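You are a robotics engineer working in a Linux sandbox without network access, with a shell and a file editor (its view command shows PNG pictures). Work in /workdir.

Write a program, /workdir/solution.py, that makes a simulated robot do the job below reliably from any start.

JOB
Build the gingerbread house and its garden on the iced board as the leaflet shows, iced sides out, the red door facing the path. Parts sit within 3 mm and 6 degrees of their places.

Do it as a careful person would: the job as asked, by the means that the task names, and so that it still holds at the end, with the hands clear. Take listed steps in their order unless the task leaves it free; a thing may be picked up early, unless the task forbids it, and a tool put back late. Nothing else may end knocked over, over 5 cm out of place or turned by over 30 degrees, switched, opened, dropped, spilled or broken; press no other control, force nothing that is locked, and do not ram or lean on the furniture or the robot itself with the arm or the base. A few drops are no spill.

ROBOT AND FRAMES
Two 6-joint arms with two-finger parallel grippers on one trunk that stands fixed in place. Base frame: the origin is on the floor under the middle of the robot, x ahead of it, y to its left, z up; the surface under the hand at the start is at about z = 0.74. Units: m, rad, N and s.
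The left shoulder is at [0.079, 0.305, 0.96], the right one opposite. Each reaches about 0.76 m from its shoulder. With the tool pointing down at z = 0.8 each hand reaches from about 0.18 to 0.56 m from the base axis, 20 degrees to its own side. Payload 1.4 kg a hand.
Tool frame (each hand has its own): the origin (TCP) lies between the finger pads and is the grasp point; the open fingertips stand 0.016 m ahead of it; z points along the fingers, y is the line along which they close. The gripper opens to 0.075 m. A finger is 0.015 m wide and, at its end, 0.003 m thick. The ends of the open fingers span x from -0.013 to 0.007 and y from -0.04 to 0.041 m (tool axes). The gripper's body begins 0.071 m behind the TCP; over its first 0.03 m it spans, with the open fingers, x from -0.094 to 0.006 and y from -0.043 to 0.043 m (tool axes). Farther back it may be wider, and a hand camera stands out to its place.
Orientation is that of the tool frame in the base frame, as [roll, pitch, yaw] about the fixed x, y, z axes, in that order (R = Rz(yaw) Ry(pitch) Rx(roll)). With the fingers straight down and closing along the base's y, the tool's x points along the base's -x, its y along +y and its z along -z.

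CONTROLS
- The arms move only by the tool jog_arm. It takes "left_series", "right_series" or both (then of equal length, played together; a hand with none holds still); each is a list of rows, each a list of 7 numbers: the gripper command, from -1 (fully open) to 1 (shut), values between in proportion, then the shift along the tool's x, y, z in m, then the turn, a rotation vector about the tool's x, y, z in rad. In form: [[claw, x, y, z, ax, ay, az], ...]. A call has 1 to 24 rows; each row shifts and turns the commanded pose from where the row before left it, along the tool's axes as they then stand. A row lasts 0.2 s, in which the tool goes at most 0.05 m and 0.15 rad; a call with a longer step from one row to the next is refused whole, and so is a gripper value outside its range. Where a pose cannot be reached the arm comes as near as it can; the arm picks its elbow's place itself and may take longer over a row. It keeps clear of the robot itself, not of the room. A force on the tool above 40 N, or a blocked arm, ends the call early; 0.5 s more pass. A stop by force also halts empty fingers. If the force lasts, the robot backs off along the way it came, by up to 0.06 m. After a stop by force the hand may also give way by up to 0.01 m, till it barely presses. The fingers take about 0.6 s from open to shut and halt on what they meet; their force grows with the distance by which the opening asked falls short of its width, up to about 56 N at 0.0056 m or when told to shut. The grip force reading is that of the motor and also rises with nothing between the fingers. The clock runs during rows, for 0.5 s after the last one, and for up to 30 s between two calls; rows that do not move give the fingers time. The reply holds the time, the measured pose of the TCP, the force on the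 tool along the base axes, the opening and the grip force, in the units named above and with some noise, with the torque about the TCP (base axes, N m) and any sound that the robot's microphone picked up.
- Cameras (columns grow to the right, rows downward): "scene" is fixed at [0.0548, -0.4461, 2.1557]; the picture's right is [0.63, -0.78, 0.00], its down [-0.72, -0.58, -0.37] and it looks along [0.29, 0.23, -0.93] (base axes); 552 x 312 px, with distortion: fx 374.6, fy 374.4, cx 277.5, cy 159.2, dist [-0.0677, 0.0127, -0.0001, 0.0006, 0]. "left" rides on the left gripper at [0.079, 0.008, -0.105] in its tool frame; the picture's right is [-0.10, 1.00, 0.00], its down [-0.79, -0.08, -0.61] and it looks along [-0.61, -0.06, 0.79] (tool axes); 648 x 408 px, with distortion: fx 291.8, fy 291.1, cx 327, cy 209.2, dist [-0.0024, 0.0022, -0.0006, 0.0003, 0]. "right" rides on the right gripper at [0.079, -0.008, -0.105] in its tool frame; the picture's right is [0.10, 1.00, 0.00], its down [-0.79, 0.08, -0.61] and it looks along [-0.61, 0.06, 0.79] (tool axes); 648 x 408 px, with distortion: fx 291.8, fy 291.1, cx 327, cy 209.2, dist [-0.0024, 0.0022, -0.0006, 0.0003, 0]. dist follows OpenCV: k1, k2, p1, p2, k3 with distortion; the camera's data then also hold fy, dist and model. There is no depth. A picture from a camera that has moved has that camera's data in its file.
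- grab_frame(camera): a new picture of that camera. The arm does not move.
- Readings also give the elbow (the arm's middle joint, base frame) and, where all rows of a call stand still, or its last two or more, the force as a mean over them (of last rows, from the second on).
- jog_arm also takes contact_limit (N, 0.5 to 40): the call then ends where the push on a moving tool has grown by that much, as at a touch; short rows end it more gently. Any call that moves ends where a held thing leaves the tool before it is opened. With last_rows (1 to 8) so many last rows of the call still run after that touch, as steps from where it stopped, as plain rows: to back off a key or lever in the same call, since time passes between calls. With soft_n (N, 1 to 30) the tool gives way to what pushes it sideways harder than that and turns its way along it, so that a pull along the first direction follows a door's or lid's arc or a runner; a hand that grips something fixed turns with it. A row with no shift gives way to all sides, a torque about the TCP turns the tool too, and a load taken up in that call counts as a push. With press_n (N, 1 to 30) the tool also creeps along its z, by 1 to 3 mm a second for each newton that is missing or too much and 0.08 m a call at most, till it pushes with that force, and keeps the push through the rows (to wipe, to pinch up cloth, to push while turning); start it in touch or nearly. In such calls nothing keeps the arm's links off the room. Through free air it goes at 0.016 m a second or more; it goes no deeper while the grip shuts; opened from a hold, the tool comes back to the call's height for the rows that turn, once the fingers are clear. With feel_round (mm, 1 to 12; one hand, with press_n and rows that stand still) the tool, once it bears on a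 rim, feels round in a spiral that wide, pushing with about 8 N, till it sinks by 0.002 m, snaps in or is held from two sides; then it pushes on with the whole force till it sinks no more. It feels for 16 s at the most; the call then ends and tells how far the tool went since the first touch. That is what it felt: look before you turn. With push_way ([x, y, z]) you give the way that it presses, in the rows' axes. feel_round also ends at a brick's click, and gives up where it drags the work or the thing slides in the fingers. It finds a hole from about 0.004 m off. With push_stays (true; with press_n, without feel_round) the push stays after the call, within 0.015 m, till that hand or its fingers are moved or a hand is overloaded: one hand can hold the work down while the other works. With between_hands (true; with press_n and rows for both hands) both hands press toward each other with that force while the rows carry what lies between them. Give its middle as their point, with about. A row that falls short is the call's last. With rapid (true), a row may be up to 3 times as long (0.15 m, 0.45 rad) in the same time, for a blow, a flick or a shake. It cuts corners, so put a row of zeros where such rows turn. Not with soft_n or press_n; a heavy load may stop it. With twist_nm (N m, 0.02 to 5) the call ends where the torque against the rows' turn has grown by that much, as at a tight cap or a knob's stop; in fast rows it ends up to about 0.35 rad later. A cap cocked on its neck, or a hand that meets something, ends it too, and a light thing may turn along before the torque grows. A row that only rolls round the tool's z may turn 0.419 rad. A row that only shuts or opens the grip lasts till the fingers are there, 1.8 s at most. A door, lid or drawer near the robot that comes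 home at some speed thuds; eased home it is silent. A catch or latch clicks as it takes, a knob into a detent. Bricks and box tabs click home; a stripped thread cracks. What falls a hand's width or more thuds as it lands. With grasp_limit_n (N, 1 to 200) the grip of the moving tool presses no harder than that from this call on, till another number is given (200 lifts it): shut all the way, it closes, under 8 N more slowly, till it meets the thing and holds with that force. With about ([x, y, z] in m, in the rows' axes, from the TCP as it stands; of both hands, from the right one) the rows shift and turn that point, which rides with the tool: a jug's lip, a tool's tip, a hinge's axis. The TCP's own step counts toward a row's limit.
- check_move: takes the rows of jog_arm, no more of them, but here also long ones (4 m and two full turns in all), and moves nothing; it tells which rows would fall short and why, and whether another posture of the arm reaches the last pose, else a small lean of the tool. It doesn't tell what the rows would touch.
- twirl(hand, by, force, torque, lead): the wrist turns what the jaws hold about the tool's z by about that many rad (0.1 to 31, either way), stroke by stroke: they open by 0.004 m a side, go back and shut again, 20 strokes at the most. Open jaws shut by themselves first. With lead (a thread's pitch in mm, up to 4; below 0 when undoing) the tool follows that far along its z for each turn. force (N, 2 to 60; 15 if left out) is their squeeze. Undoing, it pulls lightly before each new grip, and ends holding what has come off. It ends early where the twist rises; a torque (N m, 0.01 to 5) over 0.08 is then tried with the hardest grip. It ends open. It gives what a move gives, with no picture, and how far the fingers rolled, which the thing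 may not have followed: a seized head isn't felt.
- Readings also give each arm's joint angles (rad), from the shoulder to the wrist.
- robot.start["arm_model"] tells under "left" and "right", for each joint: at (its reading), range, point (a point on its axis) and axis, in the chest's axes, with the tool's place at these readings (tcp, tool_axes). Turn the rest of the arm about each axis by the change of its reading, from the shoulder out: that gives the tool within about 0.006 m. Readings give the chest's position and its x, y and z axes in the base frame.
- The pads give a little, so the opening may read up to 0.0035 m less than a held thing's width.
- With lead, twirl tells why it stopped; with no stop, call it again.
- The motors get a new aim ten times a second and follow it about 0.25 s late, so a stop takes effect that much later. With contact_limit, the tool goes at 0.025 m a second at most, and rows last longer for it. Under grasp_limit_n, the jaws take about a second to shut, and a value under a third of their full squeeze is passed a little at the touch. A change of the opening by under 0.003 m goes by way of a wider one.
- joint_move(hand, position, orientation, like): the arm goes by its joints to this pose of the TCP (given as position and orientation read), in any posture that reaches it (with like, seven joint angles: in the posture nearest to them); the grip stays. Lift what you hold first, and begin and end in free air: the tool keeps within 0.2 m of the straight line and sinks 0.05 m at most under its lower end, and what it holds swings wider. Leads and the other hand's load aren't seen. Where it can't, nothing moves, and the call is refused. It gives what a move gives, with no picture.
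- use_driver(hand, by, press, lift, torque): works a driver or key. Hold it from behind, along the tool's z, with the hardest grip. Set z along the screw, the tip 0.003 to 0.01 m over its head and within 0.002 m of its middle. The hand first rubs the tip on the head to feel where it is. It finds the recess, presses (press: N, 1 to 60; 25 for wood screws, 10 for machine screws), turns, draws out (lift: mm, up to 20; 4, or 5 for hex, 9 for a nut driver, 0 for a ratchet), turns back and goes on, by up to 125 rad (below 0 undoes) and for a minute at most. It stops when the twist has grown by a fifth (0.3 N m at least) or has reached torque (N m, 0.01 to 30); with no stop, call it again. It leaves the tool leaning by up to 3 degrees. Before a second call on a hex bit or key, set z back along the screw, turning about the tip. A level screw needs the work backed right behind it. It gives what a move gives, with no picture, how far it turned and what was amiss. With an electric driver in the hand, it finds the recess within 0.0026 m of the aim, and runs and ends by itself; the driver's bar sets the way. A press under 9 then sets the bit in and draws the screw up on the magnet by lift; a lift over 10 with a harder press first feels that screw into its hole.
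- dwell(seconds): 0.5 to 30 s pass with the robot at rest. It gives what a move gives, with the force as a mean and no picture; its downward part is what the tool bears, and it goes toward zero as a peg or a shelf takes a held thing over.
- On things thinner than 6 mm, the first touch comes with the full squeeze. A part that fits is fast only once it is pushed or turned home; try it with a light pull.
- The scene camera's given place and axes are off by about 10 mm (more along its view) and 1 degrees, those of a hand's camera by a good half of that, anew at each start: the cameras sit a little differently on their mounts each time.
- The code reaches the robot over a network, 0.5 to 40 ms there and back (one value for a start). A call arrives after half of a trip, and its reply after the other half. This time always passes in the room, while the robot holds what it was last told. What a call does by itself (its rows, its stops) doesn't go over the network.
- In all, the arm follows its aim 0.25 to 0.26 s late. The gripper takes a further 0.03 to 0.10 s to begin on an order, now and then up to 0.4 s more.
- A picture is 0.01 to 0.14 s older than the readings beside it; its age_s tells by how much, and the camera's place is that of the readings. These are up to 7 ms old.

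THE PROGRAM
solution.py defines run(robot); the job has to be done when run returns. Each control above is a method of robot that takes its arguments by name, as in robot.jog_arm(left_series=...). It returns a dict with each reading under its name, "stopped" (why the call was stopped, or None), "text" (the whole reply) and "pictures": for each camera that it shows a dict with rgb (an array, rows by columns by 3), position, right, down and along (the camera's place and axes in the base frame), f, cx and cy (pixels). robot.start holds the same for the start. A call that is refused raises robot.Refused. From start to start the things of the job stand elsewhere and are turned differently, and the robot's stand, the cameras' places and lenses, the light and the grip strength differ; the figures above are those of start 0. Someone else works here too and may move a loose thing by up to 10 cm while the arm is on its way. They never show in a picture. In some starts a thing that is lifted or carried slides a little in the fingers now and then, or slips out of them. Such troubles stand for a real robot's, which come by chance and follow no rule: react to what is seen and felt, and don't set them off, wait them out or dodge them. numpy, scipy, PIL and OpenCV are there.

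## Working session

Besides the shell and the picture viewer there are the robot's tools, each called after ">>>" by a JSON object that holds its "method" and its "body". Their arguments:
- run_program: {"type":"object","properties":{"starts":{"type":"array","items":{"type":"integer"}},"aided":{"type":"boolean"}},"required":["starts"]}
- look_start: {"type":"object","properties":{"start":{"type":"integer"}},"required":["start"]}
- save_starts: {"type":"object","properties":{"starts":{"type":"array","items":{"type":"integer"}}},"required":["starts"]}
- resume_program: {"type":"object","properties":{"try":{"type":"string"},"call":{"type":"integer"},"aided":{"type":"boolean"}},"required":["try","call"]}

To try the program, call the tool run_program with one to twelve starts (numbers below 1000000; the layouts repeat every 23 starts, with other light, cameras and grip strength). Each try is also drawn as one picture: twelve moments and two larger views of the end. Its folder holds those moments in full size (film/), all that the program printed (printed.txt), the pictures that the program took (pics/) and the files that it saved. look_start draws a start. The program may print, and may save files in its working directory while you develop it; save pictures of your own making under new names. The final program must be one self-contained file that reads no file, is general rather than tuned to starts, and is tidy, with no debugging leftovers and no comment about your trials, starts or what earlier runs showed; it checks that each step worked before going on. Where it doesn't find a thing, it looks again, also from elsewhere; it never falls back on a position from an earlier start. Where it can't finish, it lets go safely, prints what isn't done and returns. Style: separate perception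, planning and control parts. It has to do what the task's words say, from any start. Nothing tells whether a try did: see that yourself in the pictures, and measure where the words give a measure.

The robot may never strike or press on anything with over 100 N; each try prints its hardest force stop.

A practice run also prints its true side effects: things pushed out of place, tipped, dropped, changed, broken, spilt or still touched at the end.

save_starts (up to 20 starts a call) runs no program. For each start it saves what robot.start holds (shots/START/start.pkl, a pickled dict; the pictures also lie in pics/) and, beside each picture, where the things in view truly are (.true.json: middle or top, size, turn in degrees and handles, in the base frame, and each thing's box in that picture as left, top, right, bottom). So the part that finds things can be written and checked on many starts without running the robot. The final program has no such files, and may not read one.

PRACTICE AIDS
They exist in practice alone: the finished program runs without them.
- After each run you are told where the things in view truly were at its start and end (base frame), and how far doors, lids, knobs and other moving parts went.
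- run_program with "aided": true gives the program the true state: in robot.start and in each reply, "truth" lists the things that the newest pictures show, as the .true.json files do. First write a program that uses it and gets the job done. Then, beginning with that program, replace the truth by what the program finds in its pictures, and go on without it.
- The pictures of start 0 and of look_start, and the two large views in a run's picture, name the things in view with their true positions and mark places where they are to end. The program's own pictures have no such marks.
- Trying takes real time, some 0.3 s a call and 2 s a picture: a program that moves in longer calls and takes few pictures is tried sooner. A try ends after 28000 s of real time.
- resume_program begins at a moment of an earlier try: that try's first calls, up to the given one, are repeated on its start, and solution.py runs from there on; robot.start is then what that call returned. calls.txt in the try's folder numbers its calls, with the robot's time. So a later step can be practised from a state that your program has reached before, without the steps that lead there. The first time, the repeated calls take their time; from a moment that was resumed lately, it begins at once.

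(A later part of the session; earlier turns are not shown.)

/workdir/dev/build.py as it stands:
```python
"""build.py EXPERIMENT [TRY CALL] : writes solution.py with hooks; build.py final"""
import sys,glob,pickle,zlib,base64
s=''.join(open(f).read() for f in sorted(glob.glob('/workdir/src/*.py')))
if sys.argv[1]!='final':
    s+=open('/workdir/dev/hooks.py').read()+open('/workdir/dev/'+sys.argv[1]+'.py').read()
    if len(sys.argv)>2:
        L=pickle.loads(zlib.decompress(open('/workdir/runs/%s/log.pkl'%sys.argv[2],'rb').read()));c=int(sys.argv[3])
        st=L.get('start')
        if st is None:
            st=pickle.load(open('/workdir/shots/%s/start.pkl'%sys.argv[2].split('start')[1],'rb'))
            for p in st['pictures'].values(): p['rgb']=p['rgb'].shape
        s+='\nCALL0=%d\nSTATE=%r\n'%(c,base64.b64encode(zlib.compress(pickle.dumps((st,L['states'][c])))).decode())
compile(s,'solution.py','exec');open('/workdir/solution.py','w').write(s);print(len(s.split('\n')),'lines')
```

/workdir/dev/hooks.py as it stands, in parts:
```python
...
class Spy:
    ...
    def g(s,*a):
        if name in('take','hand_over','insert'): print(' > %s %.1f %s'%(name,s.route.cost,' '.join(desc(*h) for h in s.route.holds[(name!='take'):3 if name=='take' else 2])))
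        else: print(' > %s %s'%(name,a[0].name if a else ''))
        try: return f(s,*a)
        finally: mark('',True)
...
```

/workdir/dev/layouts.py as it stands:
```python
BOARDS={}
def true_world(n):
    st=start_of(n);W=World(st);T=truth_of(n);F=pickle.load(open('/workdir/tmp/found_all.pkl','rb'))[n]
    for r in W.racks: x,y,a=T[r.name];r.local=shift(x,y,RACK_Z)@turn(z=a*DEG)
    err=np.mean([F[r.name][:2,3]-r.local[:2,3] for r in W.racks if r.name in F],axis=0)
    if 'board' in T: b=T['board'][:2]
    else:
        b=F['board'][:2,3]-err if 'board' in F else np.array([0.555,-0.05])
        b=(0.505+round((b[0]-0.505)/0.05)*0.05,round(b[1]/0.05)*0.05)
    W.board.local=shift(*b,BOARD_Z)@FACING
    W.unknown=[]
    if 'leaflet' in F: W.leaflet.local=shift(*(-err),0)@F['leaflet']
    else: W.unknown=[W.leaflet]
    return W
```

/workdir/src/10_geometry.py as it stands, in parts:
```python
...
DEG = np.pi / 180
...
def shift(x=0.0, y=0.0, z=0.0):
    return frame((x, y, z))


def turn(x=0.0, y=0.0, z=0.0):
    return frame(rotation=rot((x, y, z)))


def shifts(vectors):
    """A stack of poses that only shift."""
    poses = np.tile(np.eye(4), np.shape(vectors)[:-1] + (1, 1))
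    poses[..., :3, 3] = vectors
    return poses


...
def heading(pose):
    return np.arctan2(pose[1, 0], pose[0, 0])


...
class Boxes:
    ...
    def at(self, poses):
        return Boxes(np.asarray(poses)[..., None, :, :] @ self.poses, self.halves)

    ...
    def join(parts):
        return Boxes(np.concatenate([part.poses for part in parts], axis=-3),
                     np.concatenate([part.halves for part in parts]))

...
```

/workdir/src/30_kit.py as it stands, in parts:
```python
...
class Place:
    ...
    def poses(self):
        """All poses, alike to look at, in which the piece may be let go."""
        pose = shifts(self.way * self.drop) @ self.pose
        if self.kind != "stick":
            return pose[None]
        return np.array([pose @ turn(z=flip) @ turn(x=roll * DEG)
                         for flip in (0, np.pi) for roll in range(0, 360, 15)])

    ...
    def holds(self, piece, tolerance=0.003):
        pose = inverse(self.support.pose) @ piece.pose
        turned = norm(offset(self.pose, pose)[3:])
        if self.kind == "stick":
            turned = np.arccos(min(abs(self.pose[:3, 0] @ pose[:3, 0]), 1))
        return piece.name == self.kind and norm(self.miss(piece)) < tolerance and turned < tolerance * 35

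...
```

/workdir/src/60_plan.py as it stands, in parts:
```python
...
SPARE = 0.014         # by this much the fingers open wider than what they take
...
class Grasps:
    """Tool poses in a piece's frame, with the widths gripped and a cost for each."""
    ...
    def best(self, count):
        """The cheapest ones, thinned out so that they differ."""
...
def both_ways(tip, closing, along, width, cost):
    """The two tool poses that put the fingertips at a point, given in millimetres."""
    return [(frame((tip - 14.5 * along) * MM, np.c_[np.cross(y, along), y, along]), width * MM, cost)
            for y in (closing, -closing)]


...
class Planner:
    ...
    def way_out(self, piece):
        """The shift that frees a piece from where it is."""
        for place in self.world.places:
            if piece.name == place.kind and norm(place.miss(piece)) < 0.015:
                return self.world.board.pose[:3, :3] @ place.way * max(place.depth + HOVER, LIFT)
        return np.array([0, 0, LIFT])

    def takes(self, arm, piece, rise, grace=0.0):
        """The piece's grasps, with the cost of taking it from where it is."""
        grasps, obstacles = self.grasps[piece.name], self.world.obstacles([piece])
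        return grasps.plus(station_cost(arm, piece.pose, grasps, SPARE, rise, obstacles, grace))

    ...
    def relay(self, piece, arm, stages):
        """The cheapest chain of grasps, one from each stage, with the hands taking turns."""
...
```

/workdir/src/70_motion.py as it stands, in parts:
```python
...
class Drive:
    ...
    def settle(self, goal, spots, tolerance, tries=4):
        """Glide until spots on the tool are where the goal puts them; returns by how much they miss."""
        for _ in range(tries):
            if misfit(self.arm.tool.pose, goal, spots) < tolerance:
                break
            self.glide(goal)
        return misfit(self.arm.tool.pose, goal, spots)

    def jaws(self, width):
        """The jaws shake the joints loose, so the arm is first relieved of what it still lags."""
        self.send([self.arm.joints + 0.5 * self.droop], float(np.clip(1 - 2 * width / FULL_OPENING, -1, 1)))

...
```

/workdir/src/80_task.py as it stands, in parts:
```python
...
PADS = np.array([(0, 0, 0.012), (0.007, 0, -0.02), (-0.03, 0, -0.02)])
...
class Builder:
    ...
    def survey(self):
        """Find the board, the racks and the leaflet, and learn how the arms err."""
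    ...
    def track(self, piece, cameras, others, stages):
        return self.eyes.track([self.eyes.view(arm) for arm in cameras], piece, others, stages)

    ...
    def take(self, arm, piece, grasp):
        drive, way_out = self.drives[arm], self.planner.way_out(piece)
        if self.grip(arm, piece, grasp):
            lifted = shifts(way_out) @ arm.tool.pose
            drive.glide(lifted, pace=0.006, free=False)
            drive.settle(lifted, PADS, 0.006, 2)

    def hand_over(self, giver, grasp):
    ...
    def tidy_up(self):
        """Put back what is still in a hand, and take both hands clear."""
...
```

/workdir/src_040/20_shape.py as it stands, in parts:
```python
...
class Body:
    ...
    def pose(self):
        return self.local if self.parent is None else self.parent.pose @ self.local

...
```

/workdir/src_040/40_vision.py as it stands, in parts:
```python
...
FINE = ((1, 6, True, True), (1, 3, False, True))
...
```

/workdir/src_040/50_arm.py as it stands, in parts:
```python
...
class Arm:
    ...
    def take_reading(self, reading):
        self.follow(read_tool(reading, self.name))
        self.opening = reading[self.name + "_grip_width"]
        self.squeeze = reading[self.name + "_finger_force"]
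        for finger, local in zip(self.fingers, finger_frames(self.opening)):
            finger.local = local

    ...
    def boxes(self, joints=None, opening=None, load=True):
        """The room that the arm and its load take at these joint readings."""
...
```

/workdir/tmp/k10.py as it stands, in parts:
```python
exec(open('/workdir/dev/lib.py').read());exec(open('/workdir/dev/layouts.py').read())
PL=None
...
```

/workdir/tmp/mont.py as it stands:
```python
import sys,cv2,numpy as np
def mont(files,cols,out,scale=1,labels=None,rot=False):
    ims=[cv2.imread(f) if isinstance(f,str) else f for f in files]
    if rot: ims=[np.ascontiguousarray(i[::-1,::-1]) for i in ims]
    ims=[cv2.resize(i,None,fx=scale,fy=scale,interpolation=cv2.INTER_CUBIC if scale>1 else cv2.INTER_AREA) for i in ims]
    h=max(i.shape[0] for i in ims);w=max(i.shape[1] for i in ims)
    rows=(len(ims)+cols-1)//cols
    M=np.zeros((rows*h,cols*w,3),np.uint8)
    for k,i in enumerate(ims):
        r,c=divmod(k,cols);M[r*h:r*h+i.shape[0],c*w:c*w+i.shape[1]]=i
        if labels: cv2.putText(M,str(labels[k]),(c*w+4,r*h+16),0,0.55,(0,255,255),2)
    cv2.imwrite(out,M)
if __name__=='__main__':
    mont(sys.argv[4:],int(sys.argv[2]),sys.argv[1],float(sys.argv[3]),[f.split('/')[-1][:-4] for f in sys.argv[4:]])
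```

>>> {"method": "run_program", "body": {"starts": [23,34,39,50]}}

```text
start 23: the program ran to its end; ended at 142 s after 93 calls; force stops 0; side effects: gb front broken; gb back broken; gb fence broken; picture: runs/046_start23/film.png
truly, at the start (base frame, m): gingerbread door gable middle [0.61, 0.251, 0.806], turned -103.0 degrees; gingerbread window gable middle [0.579, 0.113, 0.806], turned -103.0 degrees; gingerbread side wall middle [0.504, 0.275, 0.775], turned -103.0 degrees; gingerbread side wall middle [0.473, 0.136, 0.775], turned -103.0 degrees; gingerbread roof panel middle [0.557, 0.263, 0.79], turned -103.0 degrees; gingerbread roof panel middle [0.526, 0.124, 0.79], turned -103.0 degrees; peppermint stick middle [0.432, -0.462, 0.771], turned -14.0 degrees; tall gingerbread tree middle [0.403, -0.374, 0.791], turned -104.0 degrees; small gingerbread tree middle [0.385, -0.446, 0.781], turned -104.0 degrees; gingerbread fence middle [0.351, -0.359, 0.769], turned -104.0 degrees; gingerbread fence middle [0.332, -0.434, 0.769], turned -104.0 degrees; candy cane middle [0.316, -0.497, 0.784], turned -104.0 degrees; candy cane middle [0.366, -0.52, 0.784], turned -104.0 degrees; garden piece rack middle [0.382, -0.449, 0.755], turned -104.0 degrees; iced house board middle [0.505, -0.15, 0.753], turned -90.0 degrees; wall panel rack middle [0.541, 0.194, 0.749], turned -103.0 degrees
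truly, at the end (base frame, m): gingerbread door gable middle [-7.744, -0.301, -59.952], turned -103.0 degrees; gingerbread window gable middle [-7.75, 0.699, -59.952], turned -103.0 degrees; gingerbread side wall middle [0.504, 0.274, 0.775], turned -103.0 degrees; gingerbread side wall middle [0.473, 0.135, 0.775], turned -103.0 degrees; gingerbread roof panel middle [0.557, 0.262, 0.79], turned -103.0 degrees; gingerbread roof panel middle [0.526, 0.123, 0.79], turned -103.0 degrees; peppermint stick middle [0.432, -0.461, 0.771], turned -14.0 degrees; tall gingerbread tree middle [0.402, -0.373, 0.791], turned -104.0 degrees; small gingerbread tree middle [0.384, -0.445, 0.781], turned -104.0 degrees; gingerbread fence middle [-7.75, 5.7, -59.989], turned -104.0 degrees; gingerbread fence middle [0.331, -0.434, 0.769], turned -104.0 degrees; candy cane middle [0.316, -0.496, 0.784], turned -104.0 degrees; candy cane middle [0.366, -0.519, 0.784], turned -104.0 degrees; garden piece rack middle [0.382, -0.448, 0.755], turned -104.0 degrees
  !! call 31 heard: crash
Trying door 2 3' 3' 0'X
  !! call 70 heard: crash
Trying wind 1 1' 1 0 2 4' 0'X
  !! call 89 STOPPED stopped in row 1 (right hand): the held thing left the tool; the commanded pose is now the measured one
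  !! call 89 heard: crash
Trying fenc 4 0'X
Trying none
== call 93 t=142 real=154 end; pictures 15
MISSING ['back gable', 'front gable', 'left wall', 'right wall', 'left roof', 'right roof', 'ridge', 'left cane', 'right cane', 'left tree', 'right tr

start 34: the program ran to its end; ended at 275 s after 217 calls; force stops 0; side effects: gb front broken; gb back broken; gb fence broken; picture: runs/046_start34/film.png
truly, at the start (base frame, m): gingerbread door gable middle [0.551, 0.471, 0.806], turned -89.0 degrees; gingerbread window gable middle [0.553, 0.329, 0.806], turned -89.0 degrees; gingerbread side wall middle [0.443, 0.47, 0.775], turned -89.0 degrees; gingerbread side wall middle [0.445, 0.328, 0.775], turned -89.0 degrees; gingerbread roof panel middle [0.497, 0.47, 0.79], turned -89.0 degrees; gingerbread roof panel middle [0.499, 0.328, 0.79], turned -89.0 degrees; peppermint stick middle [0.545, -0.267, 0.771], turned 9.0 degrees; tall gingerbread tree middle [0.483, -0.198, 0.791], turned -81.0 degrees; small gingerbread tree middle [0.495, -0.271, 0.781], turned -81.0 degrees; gingerbread fence middle [0.429, -0.205, 0.769], turned -81.0 degrees; candy cane middle [0.453, -0.346, 0.784], turned -81.0 degrees; candy cane middle [0.508, -0.347, 0.784], turned -81.0 degrees; garden piece rack middle [0.494, -0.275, 0.755], turned -81.0 degrees; wall panel rack middle [0.498, 0.399, 0.749], turned -89.0 degrees
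truly, at the end (base frame, m): gingerbread door gable middle [-7.75, -0.1, -59.952], turned -89.0 degrees; gingerbread window gable middle [-7.75, 0.9, -59.952], turned -89.0 degrees; gingerbread side wall middle [0.443, 0.47, 0.775], turned -89.0 degrees; gingerbread side wall middle [0.445, 0.327, 0.775], turned -89.0 degrees; gingerbread roof panel middle [0.497, 0.47, 0.79], turned -89.0 degrees; gingerbread roof panel middle [0.499, 0.328, 0.79], turned -89.0 degrees; peppermint stick middle [0.545, -0.266, 0.771], turned 9.0 degrees; tall gingerbread tree middle [0.483, -0.198, 0.791], turned -81.0 degrees; small gingerbread tree middle [0.495, -0.271, 0.781], turned -81.0 degrees; gingerbread fence middle [0.43, -0.205, 0.769], turned -81.0 degrees; gingerbread fence middle [-7.75, 6.9, -59.989], turned -80.0 degrees; candy cane middle [0.453, -0.345, 0.784], turned -81.0 degrees; candy cane middle [0.508, -0.347, 0.784], turned -81.0 degrees; garden piece rack middle [0.494, -0.275, 0.755], turned -81.0 degrees; wall panel rack middle [0.498, 0.399, 0.749], turned -89.0 degrees
  !! call 25 heard: crash
Trying door 3' 0X
  !! call 42 heard: crash
Trying wind 0'X
Trying fenc 0' 5 16 2 5 17 2 6 16 2 6 16 2 6 18 2 5 17 2 5 16 2 5 17
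  !! call 212 STOPPED stopped in row 1 (right hand): the held thing left the tool; the commanded pose is now the measured one
  !! call 212 heard: crash
Trying fenc 1' 5 17 2 5 16 2 6 16 2 6 17 2 5 16 2 5 17 2 6 0'X
== call 217 t=275 real=252 end; pictures 24
MISSING ['back gable', 'front gable', 'left wall', 'right wall', 'left roof', 'right roof', 'ridge', 'left cane', 'right cane', 'left tree', 'right tr

start 39: the program ran to its end; ended at 212 s after 163 calls; force stops 0; side effects: gb front broken; gb back broken; gb fence broken; picture: runs/046_start39/film.png
truly, at the start (base frame, m): gingerbread door gable middle [0.564, 0.227, 0.806], turned -113.0 degrees; gingerbread window gable middle [0.509, 0.096, 0.806], turned -113.0 degrees; gingerbread side wall middle [0.465, 0.269, 0.775], turned -113.0 degrees; gingerbread side wall middle [0.41, 0.138, 0.775], turned -113.0 degrees; gingerbread roof panel middle [0.515, 0.248, 0.79], turned -113.0 degrees; gingerbread roof panel middle [0.46, 0.117, 0.79], turned -113.0 degrees; peppermint stick middle [0.553, -0.478, 0.771], turned 3.0 degrees; tall gingerbread tree middle [0.499, -0.403, 0.791], turned -87.0 degrees; small gingerbread tree middle [0.502, -0.477, 0.781], turned -87.0 degrees; gingerbread fence middle [0.445, -0.403, 0.769], turned -87.0 degrees; gingerbread fence middle [0.449, -0.481, 0.769], turned -87.0 degrees; candy cane middle [0.452, -0.546, 0.784], turned -87.0 degrees; candy cane middle [0.506, -0.553, 0.784], turned -87.0 degrees; wall panel rack middle [0.487, 0.182, 0.749], turned -113.0 degrees; garden piece rack middle [0.501, -0.481, 0.755], turned -87.0 degrees
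truly, at the end (base frame, m): gingerbread door gable middle [-7.7, -0.3, -59.952], turned -113.0 degrees; gingerbread window gable middle [-7.7, 0.7, -59.952], turned -113.0 degrees; gingerbread side wall middle [0.465, 0.269, 0.775], turned -113.0 degrees; gingerbread side wall middle [0.41, 0.138, 0.775], turned -113.0 degrees; gingerbread roof panel middle [0.515, 0.248, 0.79], turned -113.0 degrees; gingerbread roof panel middle [0.459, 0.117, 0.79], turned -113.0 degrees; peppermint stick middle [0.55, -0.477, 0.771], turned 1.0 degrees; tall gingerbread tree middle [0.498, -0.401, 0.791], turned -89.0 degrees; small gingerbread tree middle [0.5, -0.475, 0.781], turned -90.0 degrees; gingerbread fence middle [0.445, -0.4, 0.769], turned -90.0 degrees; gingerbread fence middle [-7.7, 6.7, -59.989], turned -87.0 degrees; candy cane middle [0.448, -0.543, 0.784], turned -88.0 degrees; candy cane middle [0.501, -0.551, 0.784], turned -90.0 degrees
  !! call 24 heard: crash
Trying door 5 0'X
  !! call 45 heard: crash
Trying wind 4 4' 0'X
Trying fenc 2 5 11' 1 5 12' 1 5 11' 2 5 16 2 4 21 2 5 15 2 5 11' 1 4 14
  !! call 158 STOPPED stopped in row 1 (right hand): the held thing left the tool; the commanded pose is now the measured one
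  !! call 158 heard: crash
Trying fenc 3 5 0'X
== call 163 t=212 real=195 end; pictures 20
MISSING ['back gable', 'front gable', 'left wall', 'right wall', 'left roof', 'right roof', 'ridge', 'left cane', 'right cane', 'left tree', 'right tr

start 50: the program ran to its end; ended at 273 s after 210 calls; force stops 0; side effects: gb front broken; gb back broken; gb fence broken; picture: runs/046_start50/film.png
truly, at the start (base frame, m): gingerbread door gable middle [0.609, 0.23, 0.806], turned -96.0 degrees; gingerbread window gable middle [0.594, 0.089, 0.806], turned -96.0 degrees; gingerbread side wall middle [0.502, 0.242, 0.775], turned -96.0 degrees; gingerbread side wall middle [0.486, 0.1, 0.775], turned -96.0 degrees; gingerbread roof panel middle [0.556, 0.236, 0.79], turned -96.0 degrees; gingerbread roof panel middle [0.54, 0.094, 0.79], turned -96.0 degrees; peppermint stick middle [0.418, -0.443, 0.771], turned 21.0 degrees; tall gingerbread tree middle [0.343, -0.388, 0.791], turned -69.0 degrees; small gingerbread tree middle [0.37, -0.457, 0.781], turned -69.0 degrees; gingerbread fence middle [0.292, -0.406, 0.769], turned -69.0 degrees; gingerbread fence middle [0.321, -0.479, 0.769], turned -69.0 degrees; candy cane middle [0.344, -0.539, 0.784], turned -69.0 degrees; candy cane middle [0.398, -0.529, 0.784], turned -69.0 degrees; garden piece rack middle [0.37, -0.462, 0.755], turned -69.0 degrees; iced house board middle [0.505, -0.15, 0.753], turned -90.0 degrees; wall panel rack middle [0.548, 0.165, 0.749], turned -96.0 degrees
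truly, at the end (base frame, m): gingerbread door gable middle [-7.75, -0.3, -59.952], turned -96.0 degrees; gingerbread window gable middle [-7.746, 0.7, -59.952], turned -96.0 degrees; gingerbread side wall middle [0.502, 0.242, 0.775], turned -96.0 degrees; gingerbread side wall middle [0.486, 0.1, 0.775], turned -96.0 degrees; gingerbread roof panel middle [0.556, 0.236, 0.79], turned -96.0 degrees; gingerbread roof panel middle [0.54, 0.094, 0.79], turned -96.0 degrees; peppermint stick middle [0.416, -0.441, 0.771], turned 20.0 degrees; small gingerbread tree middle [0.366, -0.451, 0.781], turned -71.0 degrees; gingerbread fence middle [-7.75, 6.7, -59.989], turned -68.0 degrees; garden piece rack middle [0.366, -0.456, 0.755], turned -70.0 degrees
  !! call 77 heard: crash
Trying door 3' 3' 4' 13 4 3' 4' 4' 3' 4' 4' 3' 5 6 5 6 0X
  !! call 97 heard: crash
Trying wind 4X
Trying fenc 1' 5 15 3 6 10 2 5 16 2 5 16 2 5 16 2 5 16 2 5 11' 2 5 16
  !! call 205 heard: crash
Trying fenc 3 0'X
== call 210 t=273 real=247 end; pictures 24
MISSING ['back gable', 'front gable', 'left wall', 'right wall', 'left roof', 'right roof', 'ridge', 'left cane', 'right cane', 'left tree', 'right tr
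```

```bash
cd /workdir; cat > tmp/g2.py <<'E'
import pickle,zlib,sys,glob,numpy as np,collections
S=collections.defaultdict(list)
for f in [f for a in sys.argv[1:] for f in sorted(glob.glob('runs/%s*/log.pkl'%a))]:
  L=pickle.loads(zlib.decompress(open(f,'rb').read()));t0=0;last={};w0={}
  for i,(n,kw,r) in enumerate(L['log']):
    t=r.get('time',t0)
    for s in('left','right'):
        k=s+'_series'
        if k in kw:
            a=(1-kw[k][-1][0])*37.5
            if abs(last.get(s,-1)-a)>1e-6 and s in last and a>1 and a<last[s]:
                d=t-t0-0.2*(len(kw[k])-1)
                S[(round(last[s],1),round(a,2),'X' if 'crash' in r['text'] else 'long' if d>1.15 else 'short')].append((r[s+'_grip_width']*1e3,r[s+'_finger_force'],d,w0[s]))
            last[s]=a
        if s+'_grip_width' in r: w0[s]=r[s+'_grip_width']*1e3
    t0=t
for k in sorted(S):
    v=np.array(S[k])
    if len(v)>1 or k[2]=='X': print(k,len(v),'from %.2f w %.2f±%.2f F %.1f±%.1f'%(v[:,3].mean(),v[:,0].mean(),v[:,0].std(),v[:,1].mean(),v[:,1].std()),dict(sorted(collections.Counter(np.round(v[:,2],1).tolist()).items())))
E
python3 tmp/g2.py 045 046; python3 tmp/g2.py 041 040 03
```

```text
(73.0, 58.4, 'X') 2 from 72.70 w 58.60±0.10 F 0.1±0.1 {1.4: 1, 1.7: 1}
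(73.0, 58.4, 'long') 9 from 72.90 w 59.56±0.18 F 13.0±2.3 {1.2: 4, 1.6: 3, 1.7: 2}
(73.0, 58.4, 'short') 21 from 72.85 w 59.60±0.16 F 16.2±1.9 {0.8: 1, 0.9: 1, 1.0: 1, 1.1: 18}
(73.0, 59.4, 'X') 2 from 72.85 w 59.75±0.35 F 0.1±0.0 {1.4: 1, 1.7: 1}
(73.0, 59.4, 'short') 32 from 72.93 w 59.82±0.15 F 5.2±0.4 {0.7: 2, 0.9: 22, 1.0: 7, 1.1: 1}
(73.0, 59.7, 'long') 3 from 72.73 w 60.00±0.14 F 1.0±0.5 {5.6: 3}
(73.0, 59.7, 'short') 31 from 72.76 w 59.93±0.17 F 2.1±0.5 {0.7: 5, 0.9: 17, 1.0: 9}
(73.0, 66.1, 'X') 1 from 72.60 w 56.10±0.00 F 0.1±0.0 {0.7: 1}
(73.0, 66.1, 'short') 4 from 72.75 w 66.62±0.08 F 5.3±0.6 {0.7: 1, 0.9: 1, 1.0: 2}
(73.0, 66.45, 'X') 7 from 72.79 w 65.07±3.39 F 0.7±1.5 {0.8: 1, 0.9: 1, 1.5: 1, 1.6: 2, 1.7: 1, 2.0: 1}
(73.0, 66.45, 'long') 16 from 72.87 w 66.81±0.24 F 3.2±0.7 {1.3: 1, 1.4: 1, 1.5: 2, 1.6: 4, 1.7: 8}
(73.0, 66.45, 'short') 9 from 73.09 w 66.62±0.27 F 3.5±3.5 {0.7: 5, 0.9: 1, 1.0: 3}
(75.0, 66.7, 'X') 1 from 74.80 w 66.60±0.00 F 0.0±0.0 {1.9: 1}
(75.0, 66.7, 'long') 82 from 74.99 w 67.13±0.16 F 0.7±0.4 {1.5: 1, 1.7: 1, 1.9: 1, 5.5: 53, 5.6: 26}
(75.0, 66.7, 'short') 21 from 75.02 w 67.11±0.18 F 0.7±0.4 {0.7: 12, 0.8: 6, 0.9: 2, 1.1: 1}
(75.0, 67.0, 'long') 8 from 74.89 w 67.17±0.07 F 0.8±0.3 {1.2: 1, 4.2: 1, 5.5: 4, 5.6: 2}
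(75.0, 67.0, 'short') 100 from 75.00 w 67.11±0.15 F 0.6±0.3 {0.7: 23, 0.8: 5, 0.9: 41, 1.0: 19, 1.1: 12}
(75.0, 67.3, 'short') 107 from 74.99 w 67.10±0.16 F 0.7±0.3 {0.7: 31, 0.8: 8, 0.9: 37, 1.0: 29, 1.1: 2}
(10.4, 9.4, 'long') 4 from 10.58 w 10.33±0.08 F 8.6±0.7 {1.3: 2, 1.4: 2}
(10.4, 9.4, 'short') 15 from 10.62 w 9.89±0.34 F 30.1±20.2 {0.7: 1, 0.8: 5, 0.9: 8, 1.1: 1}
(20.7, 6.4, 'short') 134 from 20.99 w 6.86±0.18 F 5.1±0.6 {0.7: 4, 0.8: 1, 0.9: 75, 1.0: 52, 1.1: 2}
(21.7, 6.4, 'short') 21 from 21.98 w 7.67±0.23 F 9.6±1.2 {0.7: 1, 0.9: 9, 1.0: 11}
(24.8, 10.4, 'long') 2 from 25.00 w 10.85±0.15 F 2.9±0.1 {1.2: 1, 1.4: 1}
(24.8, 10.4, 'short') 20 from 24.94 w 10.61±0.18 F 3.4±0.6 {0.9: 14, 1.0: 5, 1.1: 1}
(64.4, 63.4, 'long') 6 from 64.63 w 63.32±0.25 F 0.0±0.0 {1.2: 4, 1.3: 2}
(64.4, 63.4, 'short') 8 from 63.99 w 63.99±0.24 F 0.1±0.1 {0.7: 5, 0.8: 3}
(65.4, 64.4, 'long') 13 from 65.79 w 64.17±0.33 F 0.1±0.1 {1.2: 5, 1.3: 8}
(66.4, 65.4, 'X') 1 from 66.70 w 65.40±0.00 F 0.0±0.0 {1.0: 1}
(66.4, 65.4, 'long') 7 from 66.69 w 66.01±0.38 F 4.7±4.2 {1.2: 4, 1.3: 1, 1.4: 1, 1.5: 1}
(66.4, 65.4, 'short') 12 from 66.16 w 65.97±0.29 F 1.5±3.4 {0.7: 7, 0.8: 1, 0.9: 3, 1.0: 1}
(75.0, 66.4, 'X') 2 from 74.75 w 66.80±0.00 F 0.0±0.0 {1.3: 1, 1.6: 1}
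(75.0, 66.4, 'long') 2 from 74.85 w 66.75±0.15 F 3.3±0.2 {1.4: 1, 1.5: 1}
(75.0, 66.4, 'short') 18 from 74.88 w 66.34±0.44 F 1.5±1.9 {0.7: 3, 0.8: 4, 0.9: 4, 1.0: 6, 1.1: 1}
```

```bash
cd /workdir; cat > tmp/g3.py <<'E'
import pickle,zlib,sys,glob,numpy as np,collections
S=collections.defaultdict(list)
for f in [f for a in sys.argv[1:] for f in sorted(glob.glob('runs/%s*/log.pkl'%a))]:
  L=pickle.loads(zlib.decompress(open(f,'rb').read()))
  for s in('left','right'):
    seq=[[75.0,[],[]]]
    for n,kw,r in L['log']:
        k=s+'_series'
        if k in kw:
            a=(1-kw[k][-1][0])*37.5
            if abs(seq[-1][0]-a)>1e-6: seq.append([a,[],[]])
        if s+'_grip_width' in r: seq[-1][1].append(r[s+'_grip_width']*1e3);seq[-1][2].append(r[s+'_finger_force'])
    for p,c in zip(seq,seq[1:]):
        if len(c[1])>=6 and np.std(c[1])<0.3: S[(round(p[0],1),round(c[0],1))].append((np.mean(c[1]),np.mean(c[2])))
for k in sorted(S):
    if len(S[k])>=4: print(k,len(S[k]),' '.join('%.2f'%w+('/%.1f'%F if F>0.3 else '') for w,F in sorted(S[k])[::max(1,len(S[k])//11)]))
E
python3 tmp/g3.py 04 03
```

```text
(0.0, 20.7) 111 20.60 20.80 20.90 20.90 21.00 21.00 21.00 21.00 21.10 21.10 21.20 21.40
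(0.0, 21.7) 19 21.70 21.80 21.90 21.90 21.90 21.90 21.90 21.90 22.00 22.00 22.00 22.10 22.10 22.10 22.10 22.10 22.10 22.20 22.20
(0.0, 24.8) 20 24.70 24.80 24.80 24.80 24.80 24.80 24.80 24.90 24.90 25.00 25.00 25.00 25.00 25.00 25.01 25.02 25.10 25.10 25.10 25.20
(0.0, 73.0) 12 71.90 72.60 72.70 72.70 72.80 72.90 72.90 73.10 73.10 73.10 73.40 73.44
(0.0, 75.0) 43 74.50 74.70 74.80 74.80 74.80 74.80 74.90 75.00 75.00 75.00 75.10 75.10 75.10 75.10 75.20
(6.4, 13.7) 13 13.60 13.80 13.80 13.80 13.90 13.90 13.90 13.90 14.00 14.00 14.00 14.10 14.10
(6.4, 30.7) 7 30.60 30.60 30.70 30.70 30.90 30.90 31.10
(6.4, 36.7) 21 36.60 36.70 36.70 36.80 36.80 36.80 36.80 36.80 36.80 36.80 36.90 36.90 36.90 36.90 37.00 37.00 37.00 37.10 37.20 37.20 37.20
(6.4, 37.7) 5 37.50 37.60 37.60 37.60 37.80
(9.4, 40.8) 5 40.20 40.70 40.70 41.10 41.30
(10.4, 9.4) 15 8.99/16.3 9.65/54.0 9.70/28.3 9.70/43.1 9.70/58.9 9.71/56.3 10.00/9.0 10.00/25.0 10.10/28.3 10.20/9.6 10.30/8.9 10.33/7.3 10.36/7.5 10.40/9.0 10.70/10.3
(13.7, 75.0) 13 74.50 74.70 74.70 74.70 74.80 74.80 74.90 74.90 75.10 75.10 75.20 75.20 75.50
(20.7, 6.4) 131 6.50/4.3 6.70/4.8 6.70/5.2 6.80/4.7 6.80/4.7 6.80/5.1 6.81/5.3 6.90/5.7 6.90/4.8 7.00/4.7 7.00/5.2 7.10/5.2
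(21.7, 6.4) 22 7.12/7.2 7.39/7.6 7.40/9.0 7.50/9.3 7.60/8.8 7.70/9.7 7.73/10.3 7.80/10.0 7.80/9.4 7.88/11.3 7.90/10.0
(30.7, 75.0) 4 74.40 74.90 74.90 74.90
(36.7, 75.0) 30 74.50 74.70 74.70 74.70 74.80 74.80 74.80 74.90 74.90 75.00 75.00 75.00 75.10 75.10 75.10
(37.7, 75.0) 4 74.90 74.90 74.90 75.10
(40.8, 75.0) 5 74.70 74.90 75.00 75.10 75.10
(62.0, 75.0) 5 74.90 74.90 75.00 75.00 75.00
(65.4, 75.0) 8 74.50 74.60 74.60 74.80 74.90 74.90 74.90 75.20
(66.4, 65.4) 6 66.20/9.4 66.23/7.3 66.30/7.3 66.30/9.1 66.50/7.1 66.60/9.2
(66.5, 73.0) 4 72.50 72.60 72.60 73.40
(66.7, 75.0) 5 74.90 74.90 75.10 75.10 75.10
(75.0, 74.6) 4 74.60 74.60 74.60 74.60
(75.0, 74.8) 14 74.80 74.80 74.80 74.80 74.80 74.80 74.80 74.80 74.80 74.80 74.80 74.80 74.80 74.80
(75.0, 74.9) 6 74.90 74.90 74.90 74.90 74.90 74.90
```

```bash
cd /workdir; cat > dev/x7.py <<'E'
def main(B):
    global SPARE
    W=B.world;B.survey();rng=np.random.default_rng(1);PL=B.planner;giver,arm=W.arms;D=B.drives[arm];s=arm.name
    PL.grasps={k:g[g.widths<0.012] for k,g in PL.grasps.items()}
    post=Grasps(*zip(*[g for x in (-52.45,52.45) for y in (-1,1) for g in both_ways(np.array([x,0,44.])+5*np.array([0,y*.866,-.5]),np.array([1.,0,0]),np.array([0,y*.866,-.5]),10.7,0)]))
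    tab=Grasps(*zip(*[g for y in (-1,1) for g in both_ways(np.array([0,0,90.5])+10*np.array([0,y*.7071,-.7071]),np.array([1.,0,0]),np.array([0,y*.7071,-.7071]),67,0)]))
    def cmd(ask):
        t=SPY.t;r=SPY.jog_arm(**{s+'_series':[[1-ask/37.5,0,0,0,0,0,0]]})
        for a in W.arms: a.take_reading(r)
        D.grip=1-ask/37.5
        return r[s+'_grip_width']*1e3,r[s+'_finger_force'],'crash' in r['text'],SPY.t-t
    for p,G,ask,wide in ((W.pieces[1],post,10.4,17),(W.pieces[0],tab,66.33,75)):
        try:
            R=B.route=PL.relay(p,giver,[PL.takes(giver,p,PL.way_out(p)).best(60),G])
            if not np.isfinite(R.cost): print('Trying none');continue
            B.take(giver,p,R.holds[0][1]);g=R.holds[1][1];g.openings=np.array(wide*1e-3)
            def pinch(w):
                out=[]
                for k in range(40):
                    x=cmd(ask);y=cmd(wide);X=x[2] or y[2]
                    out.append('%.0f'%x[1]+("'" if x[3]>1.15 else '')+('X' if x[2] else 'Y' if y[2] else ''))
                    if X: break
                    if k%8==7: B.track(p,[arm,giver],arm.fingers+giver.fingers,FINE)
                    if k%4==3: D.settle(p.pose@g.poses@shifts(rng.uniform(-1,1,3)*(0.001,0.0007,0.001)),PADS,0.0005,1);D.jaws(wide*1e-3)
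                print('Trying',ask,' '.join(out))
                return False
            D.pinch=pinch;PL.passing_cost=lambda *a:0
            B.hand_over(giver,g)
        except Stuck as e: print('Trying',e)
        del D.pinch
        B.tidy_up()
VERBOSE=0
E
python3 dev/build.py x7
```

```text
2837 lines
```

>>> {"method": "run_program", "body": {"starts": [25,34,44,45]}}

```text
start 25: the program ran to its end; ended at 357 s after 274 calls; force stops 0; side effects: gb front broken; bit~0/1 is still touched; picture: runs/047_start25/film.png
truly, at the start (base frame, m): gingerbread door gable middle [0.514, 0.335, 0.806], turned -79.0 degrees; gingerbread window gable middle [0.542, 0.195, 0.806], turned -79.0 degrees; gingerbread side wall middle [0.408, 0.313, 0.775], turned -79.0 degrees; gingerbread side wall middle [0.436, 0.174, 0.775], turned -79.0 degrees; gingerbread roof panel middle [0.461, 0.324, 0.79], turned -79.0 degrees; gingerbread roof panel middle [0.489, 0.185, 0.79], turned -79.0 degrees; peppermint stick middle [0.53, -0.442, 0.771], turned -8.0 degrees; tall gingerbread tree middle [0.49, -0.358, 0.791], turned -98.0 degrees; small gingerbread tree middle [0.481, -0.432, 0.781], turned -98.0 degrees; gingerbread fence middle [0.437, -0.349, 0.769], turned -98.0 degrees; gingerbread fence middle [0.427, -0.427, 0.769], turned -98.0 degrees; candy cane middle [0.418, -0.491, 0.784], turned -98.0 degrees; candy cane middle [0.47, -0.508, 0.784], turned -98.0 degrees; wall panel rack middle [0.475, 0.254, 0.749], turned -79.0 degrees; garden piece rack middle [0.478, -0.435, 0.755], turned -98.0 degrees; iced house board middle [0.505, -0.1, 0.753], turned -90.0 degrees
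truly, at the end (base frame, m): gingerbread door gable middle [-7.791, -0.271, -59.986], turned -83.0 degrees; gingerbread window gable middle [0.542, 0.194, 0.806], turned -78.0 degrees; gingerbread side wall middle [0.408, 0.313, 0.775], turned -79.0 degrees; gingerbread side wall middle [0.436, 0.174, 0.775], turned -79.0 degrees; gingerbread roof panel middle [0.461, 0.324, 0.79], turned -79.0 degrees; gingerbread roof panel middle [0.489, 0.185, 0.79], turned -79.0 degrees; peppermint stick middle [0.53, -0.442, 0.771], turned -8.0 degrees; tall gingerbread tree middle [0.49, -0.358, 0.791], turned -98.0 degrees; small gingerbread tree middle [0.481, -0.432, 0.781], turned -98.0 degrees; gingerbread fence middle [0.437, -0.349, 0.769], turned -98.0 degrees; gingerbread fence middle [0.427, -0.427, 0.769], turned -98.0 degrees; candy cane middle [0.418, -0.491, 0.784], turned -98.0 degrees; candy cane middle [0.47, -0.508, 0.784], turned -98.0 degrees; garden piece rack middle [0.478, -0.435, 0.755], turned -98.0 degrees; wall panel rack middle [0.475, 0.254, 0.749], turned -79.0 degrees
Trying 10.4 8 6 6 6 6 6 6 6 5 5 6 6 6 6 6 6 5 6' 5 6 7 6 6 6 6 6 6 6 5 6 6 6 6 5 5 6 6 6 6 6
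Trying the right hand missed the window gable
  !! call 240 heard: crash
Trying 66.33 4' 12 4 3' 3' 4' 12 4 3' 4' 12 4 3' 4' 0'X
Trying the right hand missed the door gable
   TRACK FAILED    fit38 N 247l 248r: door gable 87/0.09, panel rack 358/0.62, window gable 42/1.00, roof 1045/0.94, roof 996/0.92, wall 517/0.92, wal
   TRACK FAILED    fit58 N 263l 264r: door gable 86/0.15, panel rack 346/0.53, window gable 171/0.99, roof 697/0.94, roof 813/0.95, wall 471/0.97, wal
   TRACK FAILED    fit62 N 266l 267r: door gable 79/0.03, panel rack 689/0.54, window gable 135/0.96, roof 775/0.93, roof 888/0.96, wall 586/0.97, wal
   TRACK FAILED    fit66 N 269l 270r: door gable 232/0.13, panel rack 695/0.63, window gable 26/0.96, roof 606/0.92, roof 197/0.91, wall 836/0.96, wal
== call 274 t=358 real=528 end; pictures 57
MISSING ['back gable', 'front gable', 'left wall', 'right wall', 'left roof', 'right roof', 'ridge', 'left cane', 'right cane', 'left tree', 'right tr

start 34: the program ran to its end; ended at 200 s after 94 calls; force stops 0; side effects: gb back broken; picture: runs/047_start34/film.png
truly, at the start (base frame, m): gingerbread door gable middle [0.551, 0.471, 0.806], turned -89.0 degrees; gingerbread window gable middle [0.553, 0.329, 0.806], turned -89.0 degrees; gingerbread side wall middle [0.443, 0.47, 0.775], turned -89.0 degrees; gingerbread side wall middle [0.445, 0.328, 0.775], turned -89.0 degrees; gingerbread roof panel middle [0.497, 0.47, 0.79], turned -89.0 degrees; gingerbread roof panel middle [0.499, 0.328, 0.79], turned -89.0 degrees; peppermint stick middle [0.545, -0.267, 0.771], turned 9.0 degrees; tall gingerbread tree middle [0.483, -0.198, 0.791], turned -81.0 degrees; small gingerbread tree middle [0.495, -0.271, 0.781],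 turned -81.0 degrees; gingerbread fence middle [0.429, -0.205, 0.769], turned -81.0 degrees; candy cane middle [0.453, -0.346, 0.784], turned -81.0 degrees; candy cane middle [0.508, -0.347, 0.784], turned -81.0 degrees; garden piece rack middle [0.494, -0.275, 0.755], turned -81.0 degrees; wall panel rack middle [0.498, 0.399, 0.749], turned -89.0 degrees
truly, at the end (base frame, m): gingerbread door gable middle [0.551, 0.471, 0.806], turned -89.0 degrees; gingerbread window gable middle [-7.791, 0.917, -59.98], turned 59.0 degrees; gingerbread side wall middle [0.443, 0.47, 0.775], turned -89.0 degrees; gingerbread side wall middle [0.445, 0.328, 0.775], turned -89.0 degrees; gingerbread roof panel middle [0.497, 0.47, 0.79], turned -89.0 degrees; gingerbread roof panel middle [0.499, 0.328, 0.79], turned -89.0 degrees; peppermint stick middle [0.545, -0.267, 0.771], turned 9.0 degrees; tall gingerbread tree middle [0.483, -0.198, 0.791], turned -81.0 degrees; small gingerbread tree middle [0.495, -0.271, 0.781], turned -81.0 degrees; gingerbread fence middle [0.429, -0.205, 0.769], turned -81.0 degrees; gingerbread fence middle [0.442, -0.282, 0.769], turned -81.0 degrees; candy cane middle [0.453, -0.346, 0.784], turned -81.0 degrees; candy cane middle [0.508, -0.347, 0.784], turned -81.0 degrees; wall panel rack middle [0.498, 0.399, 0.749], turned -89.0 degrees; iced house board middle [0.505, 0.05, 0.753], turned -90.0 degrees; garden piece rack middle [0.494, -0.275, 0.755], turned -81.0 degrees
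  !! call 51 heard: crash
Trying 10.4 10 60'X
Trying the right hand missed the window gable
   TRACK FAILED    fit24 N 59l 60r: window gable 172/0.03, panel rack 474/0.61, door gable 33/0.94, roof 92/0.91, roof 990/0.89, wall 68/1.00, wall 74
   TRACK FAILED    fit28 N 63l 64r: window gable 96/0.40, panel rack 605/0.66, door gable 25/0.96, roof 183/0.96, roof 645/0.85, wall 100/1.00, wall 3
   TRACK FAILED    fit32 N 66l 67r: window gable 41/0.02, panel rack 616/0.65, door gable 52/0.81, roof 154/0.92, roof 730/0.86, wall 133/0.98, wall 4
   TRACK FAILED    fit52 N 85l 86r: window gable 129/0.02, panel rack 596/0.65, door gable 36/0.78, roof 162/0.94, roof 715/0.81, wall 138/0.96, wall 
Trying a piece has slipped out of the fingers
AttributeError: 'Drive' object has no attribute 'pinch'
== call 94 t=200 real=263 end; pictures 29
MISSING ['back gable', 'front gable', 'left wall', 'right wall', 'left roof', 'right roof', 'ridge', 'left cane', 'right cane', 'left tree', 'right tr

start 44: the program ran to its end; ended at 225 s after 179 calls; force stops 0; side effects: none; picture: runs/047_start44/film.png
truly, at the start (base frame, m): gingerbread door gable middle [0.443, 0.328, 0.806], turned -109.0 degrees; gingerbread window gable middle [0.396, 0.194, 0.806], turned -109.0 degrees; gingerbread side wall middle [0.341, 0.364, 0.775], turned -109.0 degrees; gingerbread side wall middle [0.294, 0.23, 0.775], turned -109.0 degrees; gingerbread roof panel middle [0.392, 0.346, 0.79], turned -109.0 degrees; gingerbread roof panel middle [0.345, 0.212, 0.79], turned -109.0 degrees; peppermint stick middle [0.547, -0.378, 0.771], turned -31.0 degrees; tall gingerbread tree middle [0.544, -0.286, 0.791], turned -121.0 degrees; small gingerbread tree middle [0.506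, -0.349, 0.781], turned -121.0 degrees; gingerbread fence middle [0.499, -0.256, 0.769], turned -121.0 degrees; gingerbread fence middle [0.459, -0.323, 0.769], turned -121.0 degrees; candy cane middle [0.426, -0.379, 0.784], turned -121.0 degrees; candy cane middle [0.467, -0.415, 0.784], turned -121.0 degrees; iced house board middle [0.505, -0.05, 0.753], turned -90.0 degrees; wall panel rack middle [0.368, 0.279, 0.749], turned -109.0 degrees; garden piece rack middle [0.502, -0.352, 0.755], turned -121.0 degrees
truly, at the end (base frame, m): gingerbread door gable middle [0.443, 0.328, 0.806], turned -109.0 degrees; gingerbread window gable middle [0.395, 0.194, 0.806], turned -109.0 degrees; gingerbread side wall middle [0.341, 0.364, 0.775], turned -109.0 degrees; gingerbread side wall middle [0.294, 0.23, 0.775], turned -109.0 degrees; gingerbread roof panel middle [0.392, 0.346, 0.79], turned -109.0 degrees; gingerbread roof panel middle [0.345, 0.212, 0.79], turned -109.0 degrees; peppermint stick middle [0.547, -0.378, 0.771], turned -31.0 degrees; tall gingerbread tree middle [0.544, -0.286, 0.791], turned -121.0 degrees; small gingerbread tree middle [0.506, -0.349, 0.781], turned -121.0 degrees; gingerbread fence middle [0.499, -0.256, 0.769], turned -121.0 degrees; gingerbread fence middle [0.459, -0.323, 0.769], turned -121.0 degrees; candy cane middle [0.426, -0.379, 0.784], turned -121.0 degrees; candy cane middle [0.467, -0.415, 0.784], turned -121.0 degrees; wall panel rack middle [0.368, 0.279, 0.749], turned -109.0 degrees; garden piece rack middle [0.502, -0.352, 0.755], turned -121.0 degrees
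   SLID fit20 [-1  0 -2 -2 91 10]
Trying 10.4 0 20 8 6 19 8 10 20 6 5 5 6 6 5 5 5 6 5 5 6 6 6 5 6 5 6 5 5 6 6 5 5 6 6 6 6 5 6 5 6
Trying the right hand missed the window gable
   TRACK FAILED    fit32 N 167l: window gable 307/0.41, panel rack 223/0.57, door gable 34/0.53, roof 82/0.95, roof 312/0.58, wall 76/0.96, wall 219/0
   TRACK FAILED    fit36 N 168l: window gable 265/0.20, panel rack 232/0.55, door gable 33/0.24, roof 83/0.96, roof 309/0.57, wall 76/0.97, wall 217/0
Trying none
== call 179 t=225 real=362 end; pictures 29
MISSING ['back gable', 'front gable', 'left wall', 'right wall', 'left roof', 'right roof', 'ridge', 'left cane', 'right cane', 'left tree', 'right tr

start 45: the program ran to its end; ended at 168 s after 82 calls; force stops 0; side effects: gb back broken; picture: runs/047_start45/film.png
truly, at the start (base frame, m): gingerbread door gable middle [0.453, 0.333, 0.806], turned -78.0 degrees; gingerbread window gable middle [0.483, 0.194, 0.806], turned -78.0 degrees; gingerbread side wall middle [0.348, 0.31, 0.775], turned -78.0 degrees; gingerbread side wall middle [0.378, 0.171, 0.775], turned -78.0 degrees; gingerbread roof panel middle [0.401, 0.322, 0.79], turned -78.0 degrees; gingerbread roof panel middle [0.431, 0.183, 0.79], turned -78.0 degrees; peppermint stick middle [0.581, -0.426, 0.771], turned -24.0 degrees; tall gingerbread tree middle [0.568, -0.334, 0.791], turned -114.0 degrees; small gingerbread tree middle [0.537, -0.402, 0.781], turned -114.0 degrees; gingerbread fence middle [0.519, -0.31, 0.769], turned -114.0 degrees; gingerbread fence middle [0.487, -0.382, 0.769], turned -114.0 degrees; candy cane middle [0.46, -0.441, 0.784], turned -114.0 degrees; candy cane middle [0.506, -0.472, 0.784], turned -114.0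 degrees; wall panel rack middle [0.416, 0.252, 0.749], turned -78.0 degrees; garden piece rack middle [0.534, -0.405, 0.755], turned -114.0 degrees
truly, at the end (base frame, m): gingerbread door gable middle [0.453, 0.333, 0.806], turned -78.0 degrees; gingerbread window gable middle [-7.774, 0.761, -59.959], turned 29.0 degrees; gingerbread side wall middle [0.348, 0.31, 0.775], turned -78.0 degrees; gingerbread side wall middle [0.378, 0.171, 0.775], turned -78.0 degrees; gingerbread roof panel middle [0.401, 0.322, 0.79], turned -78.0 degrees; gingerbread roof panel middle [0.431, 0.183, 0.79], turned -78.0 degrees; peppermint stick middle [0.581, -0.426, 0.771], turned -24.0 degrees; tall gingerbread tree middle [0.568, -0.334, 0.791], turned -114.0 degrees; small gingerbread tree middle [0.537, -0.402, 0.781], turned -114.0 degrees; gingerbread fence middle [0.519, -0.31, 0.769], turned -114.0 degrees; gingerbread fence middle [0.487, -0.382, 0.769], turned -114.0 degrees; candy cane middle [0.46, -0.441, 0.784], turned -114.0 degrees; candy cane middle [0.506, -0.472, 0.784], turned -114.0 degrees; wall panel rack middle [0.416, 0.252, 0.749], turned -78.0 degrees
  !! call 44 heard: crash
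Trying 10.4 8 41'X
Trying the right hand missed the window gable
   TRACK FAILED    fit22 N 52l 53r: window gable 409/0.01, panel rack 520/0.66, door gable 119/0.97, roof 272/0.95, roof 1063/0.91, wall 671/0.94 | ri
   TRACK FAILED    fit26 N 56l 57r: window gable 210/0.04, panel rack 551/0.69, door gable 105/0.90, roof 231/0.96, roof 898/0.90, wall 106/0.90, wall
   TRACK FAILED    fit30 N 59l 60r: window gable 147/0.12, panel rack 545/0.70, door gable 63/0.87, roof 100/0.94, roof 510/0.91, wall 39/1.00, wall 3
  !! call 80 left hand out of reach, approached as far as the arm can: row 17 (row 17: joint 4 at its end (1 is at the shoulder); short by 0.014 m and
Trying a piece has slipped out of the fingers
AttributeError: 'Drive' object has no attribute 'pinch'
== call 82 t=168 real=231 end; pictures 29
MISSING ['back gable', 'front gable', 'left wall', 'right wall', 'left roof', 'right roof', 'ridge', 'left cane', 'right cane', 'left tree', 'right tr
```

```bash
cd /workdir; cat > tmp/k11.py <<'E'
exec(open('/workdir/dev/lib.py').read());exec(open('/workdir/dev/layouts.py').read())
PL=None
for n in (0,1,4,6,9,10,20):
    W=true_world(n)
    if PL is None:
        PL=Planner(W);PL.grasps={k:g[(g.widths<0.012)&(g.costs<2.5)] for k,g in PL.grasps.items()}
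    PL.world=W;r=W.racks[0];home=r.local;print(n,home[:2,3],round(heading(home)/DEG+90),'board',W.board.pose[:2,3])
    for th in (-20,-10,0,10,20):
        line=[]
        for d in (0.02,0.04,0.06,0.08,0.1):
            r.local=home@shift(y=-d)@turn(z=th*DEG);r.local[:2,3]=home[:2,3]-d*home[:2,1]
            gap=r.shape.boxes.at(r.pose).gap(W.board.shape.boxes.at(W.board.pose))
            line.append('/'.join('%4.1f'%min(99,min(PL.takes(a,p,PL.way_out(p)).costs.min() for a in W.arms)) for p in W.pieces[:2])+('!' if gap<0.005 else ' '))
        print('   %3d'%th,' '.join(line).replace('99.0','  - '),flush=True)
E
python3 tmp/k11.py
```

```text
0 [0.541 0.194] -13 board [ 0.505 -0.15 ]
   -20  1.2/ 0.3   0.6/ 0.3   0.5/ 0.3   0.4/ 0.3   0.4/ 0.2 
   -10  2.6/ 0.3   0.8/ 0.3   0.5/ 0.3   0.4/ 0.3   0.4/ 0.3 
     0   - / 0.3   1.3/ 0.3   0.5/ 0.3   0.4/ 0.3   0.4/ 0.3 
    10   - / 0.9   0.7/ 0.4   0.5/ 0.4   0.4/ 0.3   0.4/ 0.3 
    20  0.5/ 1.1   0.4/ 0.7   0.4/ 0.5   0.4/ 0.4   0.3/ 0.4 
1 [0.572 0.31 ] 14 board [ 0.555 -0.05 ]
   -20   - /  -     - /  -    1.1/ 1.4   0.5/ 0.5   0.4/ 0.4 
   -10   - /  -     - /  -    1.4/ 1.1   0.5/ 0.5   0.4/ 0.4 
     0   - /  -    1.6/ 1.4   0.5/ 0.7   0.4/ 0.5   0.4/ 0.4 
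    10  0.5/ 2.0   0.3/ 1.1   0.3/ 0.6   0.3/ 0.5   0.3/ 0.4 
    20  0.3/ 3.6   0.3/ 0.7   0.3/ 0.6   0.3/ 0.5   0.3/ 0.4 
4 [0.548 0.165] -6 board [ 0.505 -0.15 ]
   -20   - / 0.3   1.4/ 0.3   0.7/ 0.3   0.4/ 0.2   0.4/ 0.2 
   -10   - / 0.3    - / 0.3   0.8/ 0.3   0.5/ 0.3   0.4/ 0.3 
     0   - / 0.4   2.5/ 0.3   0.6/ 0.3   0.5/ 0.3   0.4/ 0.3 
    10  0.9/ 2.1   0.4/ 0.9   0.4/ 0.6   0.3/ 0.4   0.3/ 0.4 
    20  0.3/ 2.8   0.3/ 0.7   0.3/ 0.6   0.3/ 0.4   0.3/ 0.4 
6 [0.566 0.333] 20 board [0.505 0.   ]
   -20   - /  -     - /  -    0.9/ 0.9   0.5/ 0.5   0.4/ 0.4 
   -10   - /  -     - / 3.7   0.7/ 0.8   0.5/ 0.5   0.4/ 0.4 
     0   - /  -    0.5/ 1.1   0.4/ 0.6   0.4/ 0.5   0.3/ 0.4!
    10  0.3/ 1.8   0.3/ 0.7   0.3/ 0.6   0.3/ 0.4   0.3/ 0.4!
    20  0.3/ 1.3   0.3/ 0.6   0.3/ 0.6   0.3/ 0.4   0.3/ 0.4!
9 [0.598 0.347] 10 board [0.505 0.   ]
   -20   - /  -     - /  -    6.6/  -    0.9/ 0.7   0.6/ 0.5 
   -10   - /  -     - /  -     - /  -    1.7/ 2.7   0.6/ 0.6 
     0   - /  -     - /  -     - /  -    2.2/ 1.4   0.6/ 0.6 
    10   - /  -     - /  -    2.2/ 2.4   0.5/ 0.8   0.4/ 0.6 
    20   - /  -    0.4/ 4.9   0.3/ 1.5   0.3/ 0.7   0.3/ 0.5 
10 [0.585 0.278] -12 board [ 0.505 -0.05 ]
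   -20  4.1/ 0.3   2.7/ 0.3   0.7/ 0.3   0.6/ 0.3   0.4/ 0.3 
   -10   - / 1.3   1.8/ 0.5   0.9/ 0.4   0.6/ 0.3   0.4/ 0.3 
     0   - /12.1    - / 1.7   1.3/ 1.3   0.7/ 0.6   0.4/ 0.5 
    10   - /  -     - /  -     - /  -    0.7/ 0.7   0.5/ 0.5 
    20   - /  -     - /  -    3.0/ 1.5   0.7/ 0.7   0.5/ 0.4 
20 [0.561 0.231] -10 board [ 0.505 -0.1  ]
   -20  1.4/ 0.3   0.8/ 0.3   0.6/ 0.3   0.4/ 0.3   0.4/ 0.3 
   -10   - / 0.3   1.1/ 0.3   0.7/ 0.3   0.4/ 0.3   0.4/ 0.3 
     0   - / 1.1    - / 0.5   0.7/ 0.4   0.5/ 0.3   0.4/ 0.3 
    10   - /  -    4.1/ 1.7   0.7/ 0.7   0.5/ 0.4   0.4/ 0.4 
    20  2.0/ 5.3   0.5/ 1.0   0.4/ 0.6   0.4/ 0.4   0.4/ 0.4 
```

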